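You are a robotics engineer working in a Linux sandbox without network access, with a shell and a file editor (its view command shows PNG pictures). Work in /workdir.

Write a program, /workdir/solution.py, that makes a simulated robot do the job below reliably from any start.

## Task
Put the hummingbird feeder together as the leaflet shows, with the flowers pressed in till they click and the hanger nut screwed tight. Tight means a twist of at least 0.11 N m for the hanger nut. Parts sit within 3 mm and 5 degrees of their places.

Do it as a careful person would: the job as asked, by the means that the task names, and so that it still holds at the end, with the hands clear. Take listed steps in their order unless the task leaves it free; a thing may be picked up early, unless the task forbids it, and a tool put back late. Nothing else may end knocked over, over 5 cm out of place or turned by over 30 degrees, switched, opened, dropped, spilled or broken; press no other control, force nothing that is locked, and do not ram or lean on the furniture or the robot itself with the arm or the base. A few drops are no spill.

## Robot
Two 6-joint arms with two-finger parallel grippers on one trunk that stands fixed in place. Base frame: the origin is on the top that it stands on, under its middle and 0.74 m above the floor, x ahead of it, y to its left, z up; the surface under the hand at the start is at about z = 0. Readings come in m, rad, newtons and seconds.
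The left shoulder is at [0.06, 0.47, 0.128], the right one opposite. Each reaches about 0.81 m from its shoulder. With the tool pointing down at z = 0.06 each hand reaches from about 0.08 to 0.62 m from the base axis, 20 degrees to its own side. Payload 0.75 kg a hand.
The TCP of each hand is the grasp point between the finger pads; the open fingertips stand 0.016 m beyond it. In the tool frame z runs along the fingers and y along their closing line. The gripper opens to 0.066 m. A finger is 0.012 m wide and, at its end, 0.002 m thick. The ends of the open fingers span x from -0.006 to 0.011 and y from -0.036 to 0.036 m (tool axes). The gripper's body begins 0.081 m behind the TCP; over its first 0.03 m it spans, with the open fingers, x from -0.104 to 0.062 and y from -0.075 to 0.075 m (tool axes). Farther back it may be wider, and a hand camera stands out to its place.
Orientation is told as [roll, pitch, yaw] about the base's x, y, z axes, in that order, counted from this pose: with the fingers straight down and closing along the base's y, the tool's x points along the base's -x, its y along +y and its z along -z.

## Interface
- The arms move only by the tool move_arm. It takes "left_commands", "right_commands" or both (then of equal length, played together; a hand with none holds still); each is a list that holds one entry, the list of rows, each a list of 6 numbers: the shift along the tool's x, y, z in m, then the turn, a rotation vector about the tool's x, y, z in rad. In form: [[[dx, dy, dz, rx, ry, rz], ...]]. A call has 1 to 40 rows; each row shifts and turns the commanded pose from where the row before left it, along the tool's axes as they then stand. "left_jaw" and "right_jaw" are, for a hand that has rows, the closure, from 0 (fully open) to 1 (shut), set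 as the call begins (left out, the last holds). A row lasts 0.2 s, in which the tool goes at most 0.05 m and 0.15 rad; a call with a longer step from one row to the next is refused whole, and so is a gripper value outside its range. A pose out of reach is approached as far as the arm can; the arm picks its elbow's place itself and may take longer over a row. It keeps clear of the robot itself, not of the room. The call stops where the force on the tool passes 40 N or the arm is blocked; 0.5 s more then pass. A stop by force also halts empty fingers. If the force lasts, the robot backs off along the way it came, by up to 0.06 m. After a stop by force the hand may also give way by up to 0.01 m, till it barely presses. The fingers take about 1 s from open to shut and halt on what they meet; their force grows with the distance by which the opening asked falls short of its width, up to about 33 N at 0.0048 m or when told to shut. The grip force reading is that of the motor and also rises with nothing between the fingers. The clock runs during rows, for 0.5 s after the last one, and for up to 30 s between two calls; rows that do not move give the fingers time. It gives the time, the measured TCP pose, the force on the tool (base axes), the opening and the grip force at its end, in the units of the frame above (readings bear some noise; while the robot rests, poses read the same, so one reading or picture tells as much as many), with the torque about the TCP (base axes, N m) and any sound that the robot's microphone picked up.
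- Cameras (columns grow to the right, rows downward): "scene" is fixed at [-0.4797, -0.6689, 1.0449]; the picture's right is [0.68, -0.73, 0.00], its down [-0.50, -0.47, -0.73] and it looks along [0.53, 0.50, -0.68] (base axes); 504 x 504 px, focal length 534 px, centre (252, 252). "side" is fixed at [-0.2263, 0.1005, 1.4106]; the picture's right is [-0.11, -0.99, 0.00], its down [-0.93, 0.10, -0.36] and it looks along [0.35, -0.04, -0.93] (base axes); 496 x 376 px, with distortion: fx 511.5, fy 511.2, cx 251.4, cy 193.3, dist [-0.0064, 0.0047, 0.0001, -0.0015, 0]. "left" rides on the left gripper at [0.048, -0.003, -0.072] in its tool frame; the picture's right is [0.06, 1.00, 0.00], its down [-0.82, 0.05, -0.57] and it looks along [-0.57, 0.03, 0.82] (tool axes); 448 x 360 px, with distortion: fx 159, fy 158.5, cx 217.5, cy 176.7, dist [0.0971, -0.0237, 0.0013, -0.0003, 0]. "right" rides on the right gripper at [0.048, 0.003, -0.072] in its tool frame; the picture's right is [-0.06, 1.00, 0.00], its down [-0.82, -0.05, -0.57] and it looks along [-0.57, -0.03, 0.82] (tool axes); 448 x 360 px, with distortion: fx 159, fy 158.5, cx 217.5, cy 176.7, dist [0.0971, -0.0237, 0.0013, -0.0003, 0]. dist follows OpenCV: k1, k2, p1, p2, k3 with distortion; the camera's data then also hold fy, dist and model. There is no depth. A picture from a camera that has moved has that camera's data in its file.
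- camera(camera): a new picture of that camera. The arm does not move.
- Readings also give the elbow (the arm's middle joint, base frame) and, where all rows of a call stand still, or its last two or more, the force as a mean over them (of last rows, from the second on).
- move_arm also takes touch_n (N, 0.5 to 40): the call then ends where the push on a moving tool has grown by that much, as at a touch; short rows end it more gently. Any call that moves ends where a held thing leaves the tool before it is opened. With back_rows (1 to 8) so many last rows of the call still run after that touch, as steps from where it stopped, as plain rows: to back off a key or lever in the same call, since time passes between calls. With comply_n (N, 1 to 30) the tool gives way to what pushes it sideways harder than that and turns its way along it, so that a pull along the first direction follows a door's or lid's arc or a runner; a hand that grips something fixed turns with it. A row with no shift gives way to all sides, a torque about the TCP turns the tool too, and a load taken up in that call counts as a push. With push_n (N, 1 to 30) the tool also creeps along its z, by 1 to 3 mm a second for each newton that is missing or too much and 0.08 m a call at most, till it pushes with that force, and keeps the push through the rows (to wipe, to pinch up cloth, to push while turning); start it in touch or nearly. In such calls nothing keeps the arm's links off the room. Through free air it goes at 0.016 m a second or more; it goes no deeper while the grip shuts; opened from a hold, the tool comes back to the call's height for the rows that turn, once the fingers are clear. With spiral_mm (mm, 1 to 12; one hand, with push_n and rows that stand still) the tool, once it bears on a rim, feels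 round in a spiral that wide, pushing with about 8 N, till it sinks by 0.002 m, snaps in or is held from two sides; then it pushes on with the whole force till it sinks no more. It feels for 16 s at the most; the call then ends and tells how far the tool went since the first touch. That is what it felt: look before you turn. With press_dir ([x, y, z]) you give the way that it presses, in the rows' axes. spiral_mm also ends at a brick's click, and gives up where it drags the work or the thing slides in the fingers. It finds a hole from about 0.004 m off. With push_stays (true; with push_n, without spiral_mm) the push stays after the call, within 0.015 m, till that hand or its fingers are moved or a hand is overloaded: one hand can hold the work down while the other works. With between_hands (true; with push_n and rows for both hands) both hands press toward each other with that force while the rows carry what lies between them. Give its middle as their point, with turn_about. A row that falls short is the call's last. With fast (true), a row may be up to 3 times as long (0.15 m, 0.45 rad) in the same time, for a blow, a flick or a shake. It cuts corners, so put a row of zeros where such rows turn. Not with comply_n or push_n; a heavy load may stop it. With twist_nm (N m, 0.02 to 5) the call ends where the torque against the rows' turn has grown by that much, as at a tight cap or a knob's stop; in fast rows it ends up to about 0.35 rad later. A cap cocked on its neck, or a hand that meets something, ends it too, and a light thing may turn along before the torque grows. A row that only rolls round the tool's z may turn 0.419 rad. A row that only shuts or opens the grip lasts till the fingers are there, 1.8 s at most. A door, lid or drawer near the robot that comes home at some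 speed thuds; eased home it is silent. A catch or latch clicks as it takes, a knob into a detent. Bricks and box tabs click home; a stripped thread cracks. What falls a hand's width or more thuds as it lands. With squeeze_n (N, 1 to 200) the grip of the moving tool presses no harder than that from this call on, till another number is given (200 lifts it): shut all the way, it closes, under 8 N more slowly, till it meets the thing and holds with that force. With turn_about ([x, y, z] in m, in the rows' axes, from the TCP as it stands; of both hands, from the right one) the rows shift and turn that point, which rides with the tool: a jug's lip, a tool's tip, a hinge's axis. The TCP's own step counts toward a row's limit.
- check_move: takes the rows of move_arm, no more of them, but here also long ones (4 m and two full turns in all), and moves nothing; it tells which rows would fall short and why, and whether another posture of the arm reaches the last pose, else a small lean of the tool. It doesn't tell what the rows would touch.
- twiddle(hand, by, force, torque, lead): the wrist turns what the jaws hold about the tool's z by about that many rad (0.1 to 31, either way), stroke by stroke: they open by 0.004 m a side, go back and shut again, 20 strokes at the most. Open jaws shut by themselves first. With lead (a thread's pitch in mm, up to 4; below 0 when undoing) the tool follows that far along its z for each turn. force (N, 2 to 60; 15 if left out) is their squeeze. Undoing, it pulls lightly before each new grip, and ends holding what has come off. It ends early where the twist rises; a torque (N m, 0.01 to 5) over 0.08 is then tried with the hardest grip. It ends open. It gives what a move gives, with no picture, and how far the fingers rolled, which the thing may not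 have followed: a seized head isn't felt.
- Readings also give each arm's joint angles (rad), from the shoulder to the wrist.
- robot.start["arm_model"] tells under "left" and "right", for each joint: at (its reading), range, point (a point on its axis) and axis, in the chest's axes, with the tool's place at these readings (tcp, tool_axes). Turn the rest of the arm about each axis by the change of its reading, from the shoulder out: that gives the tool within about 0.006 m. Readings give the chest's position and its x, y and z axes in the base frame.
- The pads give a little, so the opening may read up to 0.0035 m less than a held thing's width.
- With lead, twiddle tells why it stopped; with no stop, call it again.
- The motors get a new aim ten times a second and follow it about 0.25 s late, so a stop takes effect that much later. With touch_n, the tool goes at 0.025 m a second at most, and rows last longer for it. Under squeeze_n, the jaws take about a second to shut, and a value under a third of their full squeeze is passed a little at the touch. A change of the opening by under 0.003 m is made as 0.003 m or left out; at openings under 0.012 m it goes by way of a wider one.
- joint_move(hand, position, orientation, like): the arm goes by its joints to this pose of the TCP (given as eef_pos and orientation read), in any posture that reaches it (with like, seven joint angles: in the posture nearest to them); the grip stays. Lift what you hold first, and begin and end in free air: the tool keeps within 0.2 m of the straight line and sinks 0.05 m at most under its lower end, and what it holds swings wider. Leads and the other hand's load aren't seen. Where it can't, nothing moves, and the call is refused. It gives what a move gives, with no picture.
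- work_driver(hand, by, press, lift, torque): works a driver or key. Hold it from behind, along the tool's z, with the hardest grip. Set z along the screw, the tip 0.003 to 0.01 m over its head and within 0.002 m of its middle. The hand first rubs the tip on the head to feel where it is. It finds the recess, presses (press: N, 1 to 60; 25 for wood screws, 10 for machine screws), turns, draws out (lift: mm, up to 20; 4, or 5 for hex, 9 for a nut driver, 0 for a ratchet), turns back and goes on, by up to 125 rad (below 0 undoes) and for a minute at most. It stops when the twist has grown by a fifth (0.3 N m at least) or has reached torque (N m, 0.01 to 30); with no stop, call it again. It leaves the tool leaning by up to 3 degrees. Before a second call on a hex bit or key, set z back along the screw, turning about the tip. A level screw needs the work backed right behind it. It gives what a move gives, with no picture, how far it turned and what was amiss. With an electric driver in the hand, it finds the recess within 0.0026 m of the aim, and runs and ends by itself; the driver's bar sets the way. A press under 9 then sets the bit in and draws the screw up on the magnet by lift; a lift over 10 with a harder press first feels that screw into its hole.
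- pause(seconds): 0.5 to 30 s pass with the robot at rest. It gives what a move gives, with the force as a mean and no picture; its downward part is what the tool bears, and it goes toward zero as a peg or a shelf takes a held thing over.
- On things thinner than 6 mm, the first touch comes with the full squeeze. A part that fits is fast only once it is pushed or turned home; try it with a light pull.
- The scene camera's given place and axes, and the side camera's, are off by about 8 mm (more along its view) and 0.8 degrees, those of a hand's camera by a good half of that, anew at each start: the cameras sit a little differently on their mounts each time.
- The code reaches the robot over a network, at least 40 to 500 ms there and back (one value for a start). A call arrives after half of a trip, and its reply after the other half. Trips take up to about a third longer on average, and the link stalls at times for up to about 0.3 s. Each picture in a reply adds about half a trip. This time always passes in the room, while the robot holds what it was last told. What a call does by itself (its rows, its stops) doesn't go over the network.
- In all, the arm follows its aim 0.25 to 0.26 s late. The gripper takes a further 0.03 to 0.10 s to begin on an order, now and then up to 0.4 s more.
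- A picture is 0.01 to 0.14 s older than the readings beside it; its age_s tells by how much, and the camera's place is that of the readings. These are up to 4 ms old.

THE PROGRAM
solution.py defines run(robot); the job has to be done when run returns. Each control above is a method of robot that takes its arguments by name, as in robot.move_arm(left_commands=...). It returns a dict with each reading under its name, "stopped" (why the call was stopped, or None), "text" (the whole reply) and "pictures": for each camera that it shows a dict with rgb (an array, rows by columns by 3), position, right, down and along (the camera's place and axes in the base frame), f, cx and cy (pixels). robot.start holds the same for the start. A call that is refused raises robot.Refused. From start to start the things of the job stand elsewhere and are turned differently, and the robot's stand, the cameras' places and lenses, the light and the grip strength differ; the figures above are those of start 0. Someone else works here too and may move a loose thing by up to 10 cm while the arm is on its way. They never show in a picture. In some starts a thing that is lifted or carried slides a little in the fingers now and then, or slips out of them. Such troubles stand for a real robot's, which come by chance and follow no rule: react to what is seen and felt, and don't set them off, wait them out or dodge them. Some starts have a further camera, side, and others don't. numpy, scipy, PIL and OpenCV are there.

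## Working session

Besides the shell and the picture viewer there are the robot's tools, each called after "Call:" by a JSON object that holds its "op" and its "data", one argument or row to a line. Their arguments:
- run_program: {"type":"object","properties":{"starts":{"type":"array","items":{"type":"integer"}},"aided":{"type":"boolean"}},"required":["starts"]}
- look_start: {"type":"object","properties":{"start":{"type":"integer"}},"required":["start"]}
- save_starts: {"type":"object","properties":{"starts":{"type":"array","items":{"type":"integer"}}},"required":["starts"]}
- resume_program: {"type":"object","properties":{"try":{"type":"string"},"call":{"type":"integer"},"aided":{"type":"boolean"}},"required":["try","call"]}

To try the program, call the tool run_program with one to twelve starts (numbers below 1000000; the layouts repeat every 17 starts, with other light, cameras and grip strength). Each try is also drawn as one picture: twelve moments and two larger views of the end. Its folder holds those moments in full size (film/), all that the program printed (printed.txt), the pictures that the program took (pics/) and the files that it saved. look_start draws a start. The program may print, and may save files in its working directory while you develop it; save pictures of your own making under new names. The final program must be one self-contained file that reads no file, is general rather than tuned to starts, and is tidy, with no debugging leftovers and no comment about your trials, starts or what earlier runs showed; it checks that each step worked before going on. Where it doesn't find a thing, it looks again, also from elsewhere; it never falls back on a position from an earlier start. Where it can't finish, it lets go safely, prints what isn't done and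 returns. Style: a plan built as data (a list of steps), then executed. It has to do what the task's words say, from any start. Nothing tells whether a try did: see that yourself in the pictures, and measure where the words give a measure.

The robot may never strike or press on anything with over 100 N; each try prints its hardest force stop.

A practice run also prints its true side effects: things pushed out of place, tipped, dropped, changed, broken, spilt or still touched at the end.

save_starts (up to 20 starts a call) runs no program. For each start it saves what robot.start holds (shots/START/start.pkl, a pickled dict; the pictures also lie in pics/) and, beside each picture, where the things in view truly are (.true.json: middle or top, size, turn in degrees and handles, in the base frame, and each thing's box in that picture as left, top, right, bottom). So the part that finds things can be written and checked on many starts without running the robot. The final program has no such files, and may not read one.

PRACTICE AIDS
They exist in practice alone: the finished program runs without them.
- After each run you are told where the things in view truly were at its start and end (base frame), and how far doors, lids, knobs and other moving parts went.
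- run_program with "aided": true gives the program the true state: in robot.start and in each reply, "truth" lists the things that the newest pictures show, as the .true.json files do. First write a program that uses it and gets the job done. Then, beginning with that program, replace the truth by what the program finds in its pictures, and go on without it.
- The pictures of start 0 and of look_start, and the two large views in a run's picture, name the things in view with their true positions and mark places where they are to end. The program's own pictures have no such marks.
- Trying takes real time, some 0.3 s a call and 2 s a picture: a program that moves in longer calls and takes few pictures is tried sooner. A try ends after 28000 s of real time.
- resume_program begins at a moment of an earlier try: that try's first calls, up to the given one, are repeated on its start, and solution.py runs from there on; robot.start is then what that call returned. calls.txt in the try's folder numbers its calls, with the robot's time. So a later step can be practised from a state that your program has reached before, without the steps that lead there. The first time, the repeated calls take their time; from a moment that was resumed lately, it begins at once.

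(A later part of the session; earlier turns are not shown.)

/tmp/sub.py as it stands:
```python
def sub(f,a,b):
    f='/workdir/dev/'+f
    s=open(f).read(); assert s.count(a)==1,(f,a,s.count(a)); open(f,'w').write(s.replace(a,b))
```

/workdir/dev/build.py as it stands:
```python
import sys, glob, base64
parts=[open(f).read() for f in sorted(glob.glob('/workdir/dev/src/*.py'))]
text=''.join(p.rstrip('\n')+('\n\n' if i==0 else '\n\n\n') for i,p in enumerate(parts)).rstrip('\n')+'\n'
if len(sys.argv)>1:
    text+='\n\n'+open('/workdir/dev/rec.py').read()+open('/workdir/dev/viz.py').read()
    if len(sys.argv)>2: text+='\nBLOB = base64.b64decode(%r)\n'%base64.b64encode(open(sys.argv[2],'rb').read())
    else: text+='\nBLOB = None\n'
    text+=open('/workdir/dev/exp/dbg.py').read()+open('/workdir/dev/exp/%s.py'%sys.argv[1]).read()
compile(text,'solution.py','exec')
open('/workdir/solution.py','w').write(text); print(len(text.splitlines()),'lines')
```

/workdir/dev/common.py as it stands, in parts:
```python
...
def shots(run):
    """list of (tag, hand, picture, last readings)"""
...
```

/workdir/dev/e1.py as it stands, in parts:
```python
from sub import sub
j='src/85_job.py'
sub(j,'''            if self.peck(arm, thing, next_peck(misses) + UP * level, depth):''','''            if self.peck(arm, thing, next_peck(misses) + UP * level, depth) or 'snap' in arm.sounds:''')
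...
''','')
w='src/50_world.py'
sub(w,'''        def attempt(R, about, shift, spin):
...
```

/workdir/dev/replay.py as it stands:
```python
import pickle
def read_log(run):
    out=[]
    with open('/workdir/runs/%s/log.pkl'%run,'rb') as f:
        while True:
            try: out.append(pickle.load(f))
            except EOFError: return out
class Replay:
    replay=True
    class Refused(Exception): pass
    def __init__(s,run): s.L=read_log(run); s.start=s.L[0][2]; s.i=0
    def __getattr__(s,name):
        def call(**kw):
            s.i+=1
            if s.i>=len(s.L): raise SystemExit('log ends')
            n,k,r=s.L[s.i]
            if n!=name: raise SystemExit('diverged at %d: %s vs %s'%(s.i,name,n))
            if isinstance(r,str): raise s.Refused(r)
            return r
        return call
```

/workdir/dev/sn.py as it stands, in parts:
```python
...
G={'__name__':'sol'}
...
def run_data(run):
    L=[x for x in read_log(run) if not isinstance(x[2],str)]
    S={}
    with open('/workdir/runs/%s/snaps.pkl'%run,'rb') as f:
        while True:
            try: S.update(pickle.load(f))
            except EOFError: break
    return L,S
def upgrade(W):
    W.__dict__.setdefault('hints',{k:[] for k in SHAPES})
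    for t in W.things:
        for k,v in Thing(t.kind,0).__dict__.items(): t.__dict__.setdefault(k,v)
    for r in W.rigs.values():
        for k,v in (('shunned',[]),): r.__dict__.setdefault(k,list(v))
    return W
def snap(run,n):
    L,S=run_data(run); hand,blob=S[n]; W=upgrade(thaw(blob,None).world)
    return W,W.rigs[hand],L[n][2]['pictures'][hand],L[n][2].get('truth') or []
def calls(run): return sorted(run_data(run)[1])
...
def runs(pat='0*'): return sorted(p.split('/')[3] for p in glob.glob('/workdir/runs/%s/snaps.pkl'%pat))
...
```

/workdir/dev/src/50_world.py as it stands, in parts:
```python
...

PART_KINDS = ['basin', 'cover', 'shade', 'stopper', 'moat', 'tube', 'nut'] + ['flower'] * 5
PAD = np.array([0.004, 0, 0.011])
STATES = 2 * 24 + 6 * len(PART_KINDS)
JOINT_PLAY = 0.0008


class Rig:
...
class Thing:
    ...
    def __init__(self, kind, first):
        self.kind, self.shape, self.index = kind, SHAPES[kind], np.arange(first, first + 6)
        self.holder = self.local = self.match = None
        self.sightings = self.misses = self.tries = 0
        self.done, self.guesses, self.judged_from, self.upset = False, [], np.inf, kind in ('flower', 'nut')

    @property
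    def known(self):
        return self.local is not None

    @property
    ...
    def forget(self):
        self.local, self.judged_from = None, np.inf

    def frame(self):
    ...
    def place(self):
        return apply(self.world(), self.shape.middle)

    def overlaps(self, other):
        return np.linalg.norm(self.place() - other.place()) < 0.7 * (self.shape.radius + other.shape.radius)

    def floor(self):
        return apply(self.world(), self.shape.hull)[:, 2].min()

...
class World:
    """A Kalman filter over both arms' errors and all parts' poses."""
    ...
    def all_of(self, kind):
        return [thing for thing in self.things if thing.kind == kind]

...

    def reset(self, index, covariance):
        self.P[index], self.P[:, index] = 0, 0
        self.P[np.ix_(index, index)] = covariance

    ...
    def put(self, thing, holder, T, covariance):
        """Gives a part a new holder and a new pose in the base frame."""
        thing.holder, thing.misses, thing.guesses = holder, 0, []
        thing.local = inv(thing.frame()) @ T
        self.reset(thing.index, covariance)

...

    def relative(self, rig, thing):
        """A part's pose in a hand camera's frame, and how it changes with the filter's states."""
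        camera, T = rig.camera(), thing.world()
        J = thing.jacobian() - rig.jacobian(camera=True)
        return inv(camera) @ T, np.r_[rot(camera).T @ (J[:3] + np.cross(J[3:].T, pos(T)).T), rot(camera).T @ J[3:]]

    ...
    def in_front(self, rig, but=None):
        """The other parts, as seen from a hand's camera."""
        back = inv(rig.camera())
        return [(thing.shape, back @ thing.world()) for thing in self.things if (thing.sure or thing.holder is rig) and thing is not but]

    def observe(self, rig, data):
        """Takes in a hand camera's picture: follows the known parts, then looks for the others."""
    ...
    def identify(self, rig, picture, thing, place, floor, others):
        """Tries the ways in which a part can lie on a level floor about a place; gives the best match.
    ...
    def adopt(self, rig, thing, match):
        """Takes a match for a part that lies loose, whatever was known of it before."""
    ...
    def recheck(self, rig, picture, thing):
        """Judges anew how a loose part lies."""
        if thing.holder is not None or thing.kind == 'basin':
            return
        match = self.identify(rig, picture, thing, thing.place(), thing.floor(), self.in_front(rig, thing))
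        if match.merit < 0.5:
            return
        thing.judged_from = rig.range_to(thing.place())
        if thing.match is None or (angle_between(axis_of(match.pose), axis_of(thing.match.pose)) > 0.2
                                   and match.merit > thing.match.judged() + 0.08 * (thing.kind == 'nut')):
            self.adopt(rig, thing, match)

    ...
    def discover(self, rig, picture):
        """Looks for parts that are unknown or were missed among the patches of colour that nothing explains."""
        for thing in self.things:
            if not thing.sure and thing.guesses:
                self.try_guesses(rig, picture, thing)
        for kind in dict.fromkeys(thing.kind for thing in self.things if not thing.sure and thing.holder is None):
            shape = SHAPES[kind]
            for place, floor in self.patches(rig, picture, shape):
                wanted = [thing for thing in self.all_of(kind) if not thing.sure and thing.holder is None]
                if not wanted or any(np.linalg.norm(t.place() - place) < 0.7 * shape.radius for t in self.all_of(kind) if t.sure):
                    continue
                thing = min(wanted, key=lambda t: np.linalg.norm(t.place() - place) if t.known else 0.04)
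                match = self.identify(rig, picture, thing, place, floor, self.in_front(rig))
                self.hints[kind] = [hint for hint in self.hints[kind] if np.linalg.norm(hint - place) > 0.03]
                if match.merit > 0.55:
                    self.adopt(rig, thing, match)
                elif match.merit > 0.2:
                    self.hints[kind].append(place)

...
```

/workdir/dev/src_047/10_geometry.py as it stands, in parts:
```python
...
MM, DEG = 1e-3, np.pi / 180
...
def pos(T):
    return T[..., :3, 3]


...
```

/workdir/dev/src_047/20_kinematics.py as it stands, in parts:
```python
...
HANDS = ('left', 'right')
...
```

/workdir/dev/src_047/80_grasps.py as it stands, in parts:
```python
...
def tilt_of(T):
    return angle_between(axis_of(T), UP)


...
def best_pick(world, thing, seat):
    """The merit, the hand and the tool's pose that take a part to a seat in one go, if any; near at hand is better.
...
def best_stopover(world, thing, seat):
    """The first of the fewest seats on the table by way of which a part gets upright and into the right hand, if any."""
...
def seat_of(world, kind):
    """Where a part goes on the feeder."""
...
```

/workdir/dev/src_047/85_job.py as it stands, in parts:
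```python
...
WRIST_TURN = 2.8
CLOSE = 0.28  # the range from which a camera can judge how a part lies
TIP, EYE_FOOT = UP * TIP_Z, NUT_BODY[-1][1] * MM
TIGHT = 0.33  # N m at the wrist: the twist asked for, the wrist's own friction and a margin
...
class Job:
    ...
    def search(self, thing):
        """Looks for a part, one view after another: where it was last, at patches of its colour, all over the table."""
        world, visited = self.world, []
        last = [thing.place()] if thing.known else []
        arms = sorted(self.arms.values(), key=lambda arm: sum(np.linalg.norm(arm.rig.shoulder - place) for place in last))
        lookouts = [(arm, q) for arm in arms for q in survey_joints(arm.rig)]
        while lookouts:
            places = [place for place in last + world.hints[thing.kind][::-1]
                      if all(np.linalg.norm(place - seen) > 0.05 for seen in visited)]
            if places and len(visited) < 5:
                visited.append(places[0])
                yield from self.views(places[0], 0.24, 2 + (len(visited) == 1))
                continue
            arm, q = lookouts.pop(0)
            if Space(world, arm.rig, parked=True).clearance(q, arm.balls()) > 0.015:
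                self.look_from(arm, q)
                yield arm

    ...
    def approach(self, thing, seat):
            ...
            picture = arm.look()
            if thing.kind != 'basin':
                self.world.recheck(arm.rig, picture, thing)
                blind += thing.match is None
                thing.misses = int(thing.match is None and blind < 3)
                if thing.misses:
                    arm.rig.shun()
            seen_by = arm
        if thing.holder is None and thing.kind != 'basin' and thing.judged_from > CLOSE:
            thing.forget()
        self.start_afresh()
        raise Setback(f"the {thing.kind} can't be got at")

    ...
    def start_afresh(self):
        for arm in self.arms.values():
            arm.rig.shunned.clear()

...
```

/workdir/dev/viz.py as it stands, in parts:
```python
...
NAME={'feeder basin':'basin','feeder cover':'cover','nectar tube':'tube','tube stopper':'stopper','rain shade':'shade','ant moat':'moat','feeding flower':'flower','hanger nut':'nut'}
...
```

```bash
cd /workdir/dev; grep -n "GOLDEN\|PALE" src/*.py | head; python3 - <<'E'
from sub import sub
sub('src/50_world.py','''        self.done, self.guesses, self.judged_from, self.upset = False, [], np.inf, kind in ('flower', 'nut')

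    @property
    def known(self):
        return self.local is not None
''','''        self.known = self.done = False
        self.guesses, self.judged_from, self.upset = [], np.inf, kind in TWINS
''')
sub('src/50_world.py','''        self.local, self.judged_from = None, np.inf
''','''        self.known, self.judged_from = False, np.inf
''')
sub('src/50_world.py','''        thing.holder, thing.misses, thing.guesses = holder, 0, []
''','''        thing.known, thing.holder, thing.misses, thing.guesses = True, holder, 0, []
''')
sub('src/50_world.py','''PAD = np''','''TWINS = {'flower': 'nut', 'nut': 'flower'}  # parts that are easily taken for each other
PAD = np''')
sub('src/50_world.py','''        """Judges anew how a loose part lies."""
        if thing.holder is not None or thing.kind == 'basin':
            return
        match = self.identify(rig, picture, thing, thing.place(), thing.floor(), self.in_front(rig, thing))
        if match.merit < 0.5:
''','''        """Judges anew how a loose part lies, and whether it isn't rather a twin that is still wanted."""
        if thing.holder is not None or thing.kind == 'basin' or not thing.known:
            return
        where = thing.place(), thing.floor(), self.in_front(rig, thing)
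        match = self.identify(rig, picture, thing, *where)
        for twin in sorted(self.wanted(TWINS.get(thing.kind)), key=lambda twin: twin.known)[:1]:
            rival = self.identify(rig, picture, twin, *where)
            if rival.merit > max(match.merit + 0.15, 0.6):
                thing.forget()
                return self.adopt(rig, twin, rival)
        if match.merit < 0.5:
''')
sub('src/50_world.py','''    def reset(self, index''','''    def wanted(self, kind):
        """The loose parts of a kind that are unknown or were missed."""
        return [thing for thing in self.all_of(kind) if not thing.sure and thing.holder is None]

    def reset(self, index''')
sub('src/50_world.py','''        for kind in dict.fromkeys(thing.kind for thing in self.things if not thing.sure and thing.holder is None):
''','''        for kind in filter(self.wanted, dict.fromkeys(PART_KINDS)):
''')
sub('src/50_world.py','''                wanted = [thing for thing in self.all_of(kind) if not thing.sure and thing.holder is None]
''','''                wanted = self.wanted(kind)
''')
sub('src/85_job.py','''        """Looks for a part, one view after another: where it was last, at patches of its colour, all over the table."""
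        world, visited = self.world, []
        last = [thing.place()] if thing.known else []
''','''        """Looks for a part, one view after another: where it was last, at patches of its colour and its twins, all over the table."""
        world, visited = self.world, []
        last = [thing.place()] if thing.known else []
        twins = [twin for twin in world.all_of(TWINS.get(thing.kind)) if twin.sure and twin.holder is None]
        for twin in twins:
            twin.judged_from = np.inf
''')
sub('src/85_job.py','''            places = [place for place in last + world.hints[thing.kind][::-1]
''','''            places = [place for place in last + world.hints[thing.kind][::-1] + [twin.place() for twin in twins]
''')
sub('sn.py','''    for t in W.things:
''','''    for t in W.things:
        t.__dict__.setdefault('known',t.local is not None)
''')
sub('sn.py','''        for k,v in (('shunned',[]),): r.__dict__.setdefault(k,list(v))
''','''        r.shunned=[s for s in r.__dict__.get('shunned',[]) if isinstance(s,tuple)]
''')
E
grep -n "local is\|\.local = \|known" src/*.py rec.py viz.py exp/dbg.py exp/full.py | grep -v "known()" | cut -c1-200
```

```text
src/29_shapes_head.py:5:PALE, GOLDEN = {BLUE, WHITE, CLEAR}, {YELLOW, BRASS}
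src/50_world.py:404:            if other.colour == shape.colour or any({other.colour, shape.colour} <= alike for alike in (PALE, GOLDEN)):
src/50_world.py:409:            if name == 'leaflet' or shape.colour in PALE:
src/45_match.py:82:        """One robust step; two further unknowns take up the blur's swelling of outlines and holes."""
src/50_world.py:78:        self.holder = self.local = self.match = None
src/50_world.py:80:        self.known = self.done = False
src/50_world.py:85:        return self.known and not self.misses
src/50_world.py:92:        self.known, self.judged_from = False, np.inf
src/50_world.py:125:        if self.known:
src/50_world.py:126:            self.local = nudged(self.local, x)
src/50_world.py:161:    def known(self):
src/50_world.py:162:        return [thing for thing in self.things if thing.known]
src/50_world.py:165:        """The loose parts of a kind that are unknown or were missed."""
src/50_world.py:177:        thing.known, thing.holder, thing.misses, thing.guesses = True, holder, 0, []
src/50_world.py:178:        thing.local = inv(thing.frame()) @ T
src/50_world.py:221:        """Takes in a hand camera's picture: follows the known parts, then looks for the others."""
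src/50_world.py:256:                match, thing.local = better, thing.local @ pose(R=turn(2, spin))
src/50_world.py:281:            basin.local = at @ pose(R=turn(2, fifths * FIFTH))
src/50_world.py:286:        basin.local = at @ pose(R=turn(2, max(range(5), key=proof) * FIFTH))
src/50_world.py:292:            if first.known and second.known and first.overlaps(second):
src/50_world.py:340:        """Takes a match for a part that lies loose, whatever was known of it before."""
src/50_world.py:341:        if thing.kind == 'basin' and thing.known:
src/50_world.py:350:        if thing.holder is not None or thing.kind == 'basin' or not thing.known:
src/50_world.py:354:        for twin in sorted(self.wanted(TWINS.get(thing.kind)), key=lambda twin: twin.known)[:1]:
src/50_world.py:381:        """Looks for parts that are unknown or were missed among the patches of colour that nothing explains."""
src/50_world.py:391:                thing = min(wanted, key=lambda t: np.linalg.norm(t.place() - place) if t.known else 0.04)
src/50_world.py:402:        if cover.known and shape.radius < 0.025 and cover.holder is self['basin']:
src/70_arm.py:71:        """Makes the commanded pose known again after a stop, by commanding the present pose outright."""
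src/75_survey.py:67:    """Goes through the pictures again with the arms' errors as they are now known, and finds the fixtures in them."""
src/80_grasps.py:258:        basin.local = shift.motions(pos(at), np.ones((1, 1)))[0] @ at
src/80_grasps.py:261:        basin.local = at
src/85_job.py:80:        last = [thing.place()] if thing.known else []
src/85_job.py:378:                     key=lambda t: 0.3 * t.tries + (np.linalg.norm(t.place() - cover.place()) + (not t.sure) * 0.2 if t.known else 0.9))
src/85_job.py:403:        nut.local = inv(arm.tool) @ shifted(nut.world(), UP * (rim - self.over_seat(nut)[2]))
src/85_job.py:431:            nut.local = shifted(nut.local, -UP * np.clip(pos(nut.local)[2] - NUT_HOME, 0, step * PITCH / (2 * np.pi)))
exp/dbg.py:9:    if T is None: return t.kind + ' unknown'
exp/dbg.py:14:    if not c or not t.known: return ''
exp/dbg.py:25:    note('look', a.hand, 'w%.1f' % (a.rig.opening * 1e3), ' '.join('%s%.2f' % (t.kind[:2], t.match.support) for t in a.world.things if t.match), 'MISS', ','.join(t.kind[:2] + '?' * (not 
```

```bash
cd /workdir/dev; sed -n 1,14p exp/dbg.py | cut -c1-220; python3 - <<'E'
from sub import sub
sub('src/85_job.py','''        if thing.holder is None and thing.kind != 'basin' and thing.judged_from > CLOSE:
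            thing.forget()
        self.start_afresh()
''','''        self.world.question(thing)
        self.start_afresh()
''')
sub('src/50_world.py','''    def relative(self, rig, thing):
''','''    def question(self, thing):
        """Has a part that can't be got at judged anew, and forgets what may never have been there."""
        for loose in self.known():
            if loose.holder is None and loose.kind != 'basin':
                if loose.misses or loose is thing and thing.judged_from > CLOSE:
                    loose.forget()
                elif loose is thing:
                    thing.judged_from = np.inf

    def relative(self, rig, thing):
''')
sub('src/85_job.py','''CLOSE = 0.28  # the range from which a camera can judge how a part lies
''','')
sub('src/50_world.py','''JOINT_PLAY = 0.0008
''','''JOINT_PLAY = 0.0008
CLOSE = 0.28  # the range from which a camera can judge how a part lies
''')
E
cat > t78.py <<'E'
from sn import *
W,rig,data,truth=snap('047_start117',348)
W.observe(rig,data)
print([(t.kind,t.known,t.misses) for t in W.things])
f=[t for t in W.all_of('flower') if not t.done][0]
seat=seat_of(W,'flower')
print(best_pick(W,f,seat)[:2]); s=best_stopover(W,f,seat); print(s and (pos(s.frames[0]),tilt_of(s.frames[0])/DEG)); print(best_pick(W,f,s)[:2])
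for n in calls('047_start117')[:22]:
    W,rig,data,truth=snap('047_start117',n); W.observe(rig,data)
    print(n,' | '.join('%s %s t%d m%d j%.2f'%(t.kind[:2],(t.place()*1000).round().astype(int),tilt_of(t.world())/DEG,t.misses,min(t.judged_from,9)) for t in W.known() if t.kind in TWINS))
E
python3 t78.py
```

```text
def mm(v): return np.round(np.asarray(v) * 1e3, 1)
DETAIL = None
def note(*a):
    global DETAIL
    if DETAIL is None: DETAIL = open('detail.txt', 'w') if type(ROBOT.robot).__name__ != 'Replay' else __import__('sys').stdout
    DETAIL.write('#%d ' % ROBOT.n + ' '.join(str(x) for x in a) + '\n'); DETAIL.flush()
def tell(t):
    T = t.local
    if T is None: return t.kind + ' unknown'
    return '%s@%s p%s tilt %.1f az %.0f spin %.1f sup %s' % (t.kind, getattr(t.holder, 'kind', getattr(t.holder, 'hand', 'table')), mm(pos(T)), tilt_of(t.world()) / DEG, azimuth(axis_of(t.world())) / DEG,
        wrap(azimuth(T[:3, 0]), FIFTH) / DEG, t.match and '%.2f/%.2f' % (t.match.support, t.match.view))
def true_of(t):
    c = [o for o in ROBOT.truth or [] if NAME.get(o['name']) == t.kind]
    if not c or not t.known: return ''
[('basin', True, 0), ('cover', True, 0), ('shade', True, np.int64(0)), ('stopper', True, np.int64(0)), ('moat', True, np.int64(0)), ('tube', True, np.int64(0)), ('nut', False, np.int64(1)), ('flower', True, 0), ('flower', True, 0), ('flower', True, 0), ('flower', True, np.int64(0)), ('flower', True, 0)]
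(-inf, None)
(array([ 0.3661, -0.0506,  0.0119]), np.float64(84.0))
(np.float64(4.956895148840413), 'right')
9 nu [ 336 -129   14] t90 m0 j0.32 | fl [186 150  12] t0 m0 j0.32 | fl [ 312 -205   12] t0 m0 j0.35 | fl [ 165 -124   12] t0 m0 j0.42
12 nu [ 336 -130   13] t91 m0 j0.32 | fl [184 149  12] t0 m0 j0.32 | fl [ 312 -206   12] t0 m0 j0.35 | fl [ 164 -124   12] t0 m0 j0.42
15 nu [ 337 -130   13] t91 m0 j0.32 | fl [184 149  12] t0 m0 j0.32 | fl [ 312 -206   12] t0 m0 j0.35 | fl [ 164 -123   12] t0 m0 j0.42
18 nu [ 338 -130   13] t91 m0 j0.32 | fl [185 148  12] t0 m0 j0.32 | fl [ 314 -206   12] t0 m0 j0.35 | fl [ 166 -123   12] t0 m0 j0.42
21 nu [ 338 -130   13] t91 m0 j0.32 | fl [185 148  12] t0 m0 j0.32 | fl [ 314 -206   12] t0 m0 j0.35 | fl [ 166 -124   12] t0 m0 j0.42
24 nu [ 337 -130   13] t91 m0 j0.32 | fl [184 148  12] t0 m0 j0.32 | fl [ 312 -206   12] t0 m0 j0.35 | fl [ 164 -123   12] t0 m0 j0.42
27 nu [ 336 -130   13] t91 m0 j0.32 | fl [184 148  12] t0 m0 j0.32 | fl [ 311 -206   12] t0 m0 j0.35 | fl [ 164 -123   12] t0 m0 j0.42
30 nu [ 337 -130   13] t91 m0 j0.32 | fl [184 148  12] t0 m0 j0.32 | fl [ 312 -205   12] t0 m0 j0.35 | fl [ 165 -123   12] t0 m0 j0.42
34 nu [ 340 -133   14] t87 m0 j0.32 | fl [185 149  12] t0 m0 j0.32 | fl [ 315 -205   12] t0 m0 j0.35 | fl [ 167 -122   12] t0 m0 j0.42
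37 nu [ 343 -133   14] t87 m0 j0.32 | fl [187 149  12] t0 m0 j0.32 | fl [ 318 -205   12] t0 m0 j0.35 | fl [ 169 -122   12] t0 m0 j0.42
40 nu [ 343 -133   14] t87 m0 j0.32 | fl [187 149  12] t0 m0 j0.32 | fl [ 318 -204   12] t0 m0 j0.35 | fl [ 169 -121   12] t0 m0 j0.42
43 nu [ 342 -133   14] t87 m0 j0.32 | fl [187 149  12] t0 m0 j0.32 | fl [ 317 -204   12] t0 m0 j0.35 | fl [ 169 -121   12] t0 m0 j0.42
46 nu [ 342 -133   14] t87 m0 j0.32 | fl [187 149  12] t0 m0 j0.32 | fl [ 317 -204   12] t0 m0 j0.35 | fl [ 169 -121   12] t0 m0 j0.42
49 fl [187 149  12] t0 m0 j0.32 | fl [ 317 -204   12] t0 m0 j0.35 | fl [ 169 -121   12] t0 m0 j0.42 | fl [ 338 -141   12] t176 m0 j0.37
52 nu [ 342 -133   13] t90 m0 j0.32 | fl [187 149  12] t0 m0 j0.32 | fl [ 317 -203   12] t0 m0 j0.35 | fl [ 169 -121   12] t0 m0 j0.42
55 nu [ 343 -133   11] t91 m0 j0.32 | fl [187 149  12] t0 m0 j0.32 | fl [ 317 -203   12] t0 m0 j0.35 | fl [ 169 -120   12] t0 m0 j0.42
59 nu [ 343 -133    8] t92 m0 j0.32 | fl [187 149  12] t0 m0 j0.32 | fl [ 317 -203   12] t0 m0 j0.35 | fl [ 169 -120   12] t0 m0 j0.42
65 nu [ 343 -133    8] t92 m0 j0.32 | fl [187 149  12] t0 m0 j0.32 | fl [ 317 -203   12] t0 m0 j0.35 | fl [ 169 -120   12] t0 m0 j0.42
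68 nu [ 343 -133    8] t92 m0 j0.32 | fl [187 149  12] t0 m0 j0.32 | fl [ 317 -203   12] t0 m0 j0.35 | fl [ 169 -120   12] t0 m0 j0.42
72 nu [ 344 -132    8] t92 m0 j0.32 | fl [187 149  12] t0 m0 j0.32 | fl [ 317 -203   12] t0 m0 j0.35 | fl [ 170 -120   12] t0 m0 j0.42
103 nu [ 344 -132    8] t92 m0 j0.32 | fl [187 149  12] t0 m0 j0.32 | fl [ 317 -203   12] t0 m0 j0.35 | fl [ 170 -120   12] t0 m0 j0.42
109 nu [ 344 -133    8] t92 m0 j0.32 | fl [188 149  12] t0 m0 j0.15 | fl [ 317 -203   12] t0 m0 j0.35 | fl [ 170 -120   12] t0 m0 j0.42
```

```bash
cd /workdir/dev; cat > t78.py <<'E'
from sn import *
for n in (49,144,147,312,318):
    W,rig,data,truth=snap('047_start117',n)
    for f in W.all_of('flower'):
        if f.known and f.holder is None and f.overlaps(W['nut']): f.forget()
    W['nut'].judged_from=np.inf; W['nut'].misses=0
    W.observe(rig,data)
    print(n,' | '.join('%s %s t%d m%d j%.2f'%(t.kind[:2],(t.place()*1000).round().astype(int),tilt_of(t.world())/DEG,t.misses,min(t.judged_from,9)) for t in W.known() if t.kind in TWINS and t.holder is None))
E
python3 t78.py; python3 build.py full; rm -rf src_048; cp -r src src_048
```

```text
49 fl [187 149  12] t0 m0 j0.32 | fl [ 317 -204   12] t0 m0 j0.35 | fl [ 169 -121   12] t0 m0 j0.42 | fl [ 338 -141   12] t176 m0 j0.37
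144 nu [ 343 -133    8] t92 m0 j9.00 | fl [ 317 -203   12] t0 m0 j0.22 | fl [ 170 -120   12] t0 m0 j0.26
147 nu [ 344 -133    7] t91 m0 j9.00 | fl [ 317 -203   12] t0 m0 j0.22 | fl [ 170 -120   12] t0 m0 j0.14
312 fl [ 318 -202   12] t0 m0 j0.14 | fl [ 341 -142   12] t179 m0 j0.16
318 nu [ 344 -132    7] t91 m0 j9.00
2583 lines
```

```bash
cd /workdir/dev; cat > t79.py <<'E'
"""t79.py ORDER PAT: the survey replayed under the present source; errors of the small golden parts"""
from sn import *
import sys
if sys.argv[1]=='ff': G['PART_KINDS'][:]=['basin', 'cover', 'shade', 'stopper', 'moat', 'tube'] + ['flower'] * 5+['nut']
if sys.argv[1]=='nf': G['PART_KINDS'][:]=['basin', 'cover', 'shade', 'stopper', 'moat', 'tube','nut'] + ['flower'] * 5
for run in [r for p in sys.argv[2:] for r in runs(p)]:
    L,S=run_data(run); start=L[0][2]
    W=World(start); shots=[]; tr={}
    for h in HANDS: W.observe(W.rigs[h],start['pictures'][h])
    for n in calls(run)[:16]:
        W0,r0,data,truth=snap(run,n); rig=W.rigs[r0.hand]; rig.q=r0.q; rig.mount=r0.mount; rig.opening=r0.opening
        shots.append((rig,data,r0.q.copy())); W.observe(rig,data)
        for o in truth+(start.get('truth') or []):
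            if NAME.get(o['name']): tr[NAME[o['name']],tuple(np.round(o['centre'],2))]=np.array(o['centre'])
    for rig,data,q in shots: rig.q=q; W.observe(rig,data)
    out=[]
    for t in W.things:
        if not t.known: out.append(t.kind+'?'); continue
        d={k:np.linalg.norm((p-t.place())[:2]) for k,p in tr.items()}; k=min(d,key=d.get)
        if k[0]!=t.kind or d[k]>0.025: out.append('%s on %s (%.0f)%s'%(t.kind,k[0],d[k]*1e3,' missed'*bool(t.misses)))
    print(run,out,flush=True)
E
(timeout 570 python3 t79.py ff '04[257]*' > /tmp/ff.txt 2>&1 &); timeout 570 python3 t79.py nf '04[257]*' > /tmp/nf.txt 2>&1; sleep 3; paste /tmp/nf.txt <(cut -d' ' -f2- /tmp/ff.txt)
```

```text
042_start100 ['nut?', 'flower on nut (6)']	['flower?']
042_start101 ['flower?', 'flower?']	['flower?', 'flower?']
042_start89 ['nut on stopper (298)']	['nut on stopper (298)']
042_start91 ['flower?']	[]
042_start92 []	[]
042_start93 []	[]
042_start94 []	[]
042_start95 []	[]
042_start96 []	[]
042_start97 ['moat on moat (27)', 'flower on flower (25)', 'flower on flower (25)', 'flower on flower (28)']	['moat on moat (27)', 'flower on flower (25)', 'flower on flower (28)', 'flower on flower (25)']
042_start98 []	[]
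042_start99 []	[]
045_start101 ['flower?', 'flower?']	['flower?', 'flower?']
045_start102 []	[]
045_start103 []	[]
045_start104 []	[]
045_start105 []	[]
045_start106 []	[]
045_start107 []	[]
045_start108 []	[]
045_start109 []	[]
045_start110 []	[]
045_start111 []	[]
045_start96 []	[]
047_start117 ['flower?']	['flower?']
047_start122 []	
```

```bash
cd /workdir/dev; python3 - <<'E'
from sub import sub
sub('src/50_world.py',"""'tube', 'nut'] + ['flower'] * 5""","""'tube'] + ['flower'] * 5 + ['nut']""")
sub('src/85_job.py','''        twins = [twin for twin in world.all_of(TWINS.get(thing.kind)) if twin.sure and twin.holder is None]
        for twin in twins:
            twin.judged_from = np.inf
''','''        twins = [twin for twin in world.all_of(TWINS.get(thing.kind)) if twin.sure and twin.holder is None]
''')
sub('src/85_job.py','''                visited.append(places[0])
''','''                visited.append(places[0])
                for twin in twins:
                    if np.linalg.norm(twin.place() - places[0]) < 0.02:
                        twin.forget()
''')
E
sed -n 76,100p src/85_job.py; python3 build.py full; rm -rf src_048; cp -r src src_048
```

```text
    def search(self, thing):
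        """Looks for a part, one view after another: where it was last, at patches of its colour and its twins, all over the table."""
        world, visited = self.world, []
        last = [thing.place()] if thing.known else []
        twins = [twin for twin in world.all_of(TWINS.get(thing.kind)) if twin.sure and twin.holder is None]
        arms = sorted(self.arms.values(), key=lambda arm: sum(np.linalg.norm(arm.rig.shoulder - place) for place in last))
        lookouts = [(arm, q) for arm in arms for q in survey_joints(arm.rig)]
        while lookouts:
            places = [place for place in last + world.hints[thing.kind][::-1] + [twin.place() for twin in twins]
                      if all(np.linalg.norm(place - seen) > 0.05 for seen in visited)]
            if places and len(visited) < 5:
                visited.append(places[0])
                for twin in twins:
                    if np.linalg.norm(twin.place() - places[0]) < 0.02:
                        twin.forget()
                yield from self.views(places[0], 0.24, 2 + (len(visited) == 1))
                continue
            arm, q = lookouts.pop(0)
            if Space(world, arm.rig, parked=True).clearance(q, arm.balls()) > 0.015:
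                self.look_from(arm, q)
                yield arm

    def find(self, thing):
        if not thing.sure and not any(thing.sure for _ in self.search(thing)):
            raise Setback(f"the {thing.kind} isn't to be seen")
2584 lines
```

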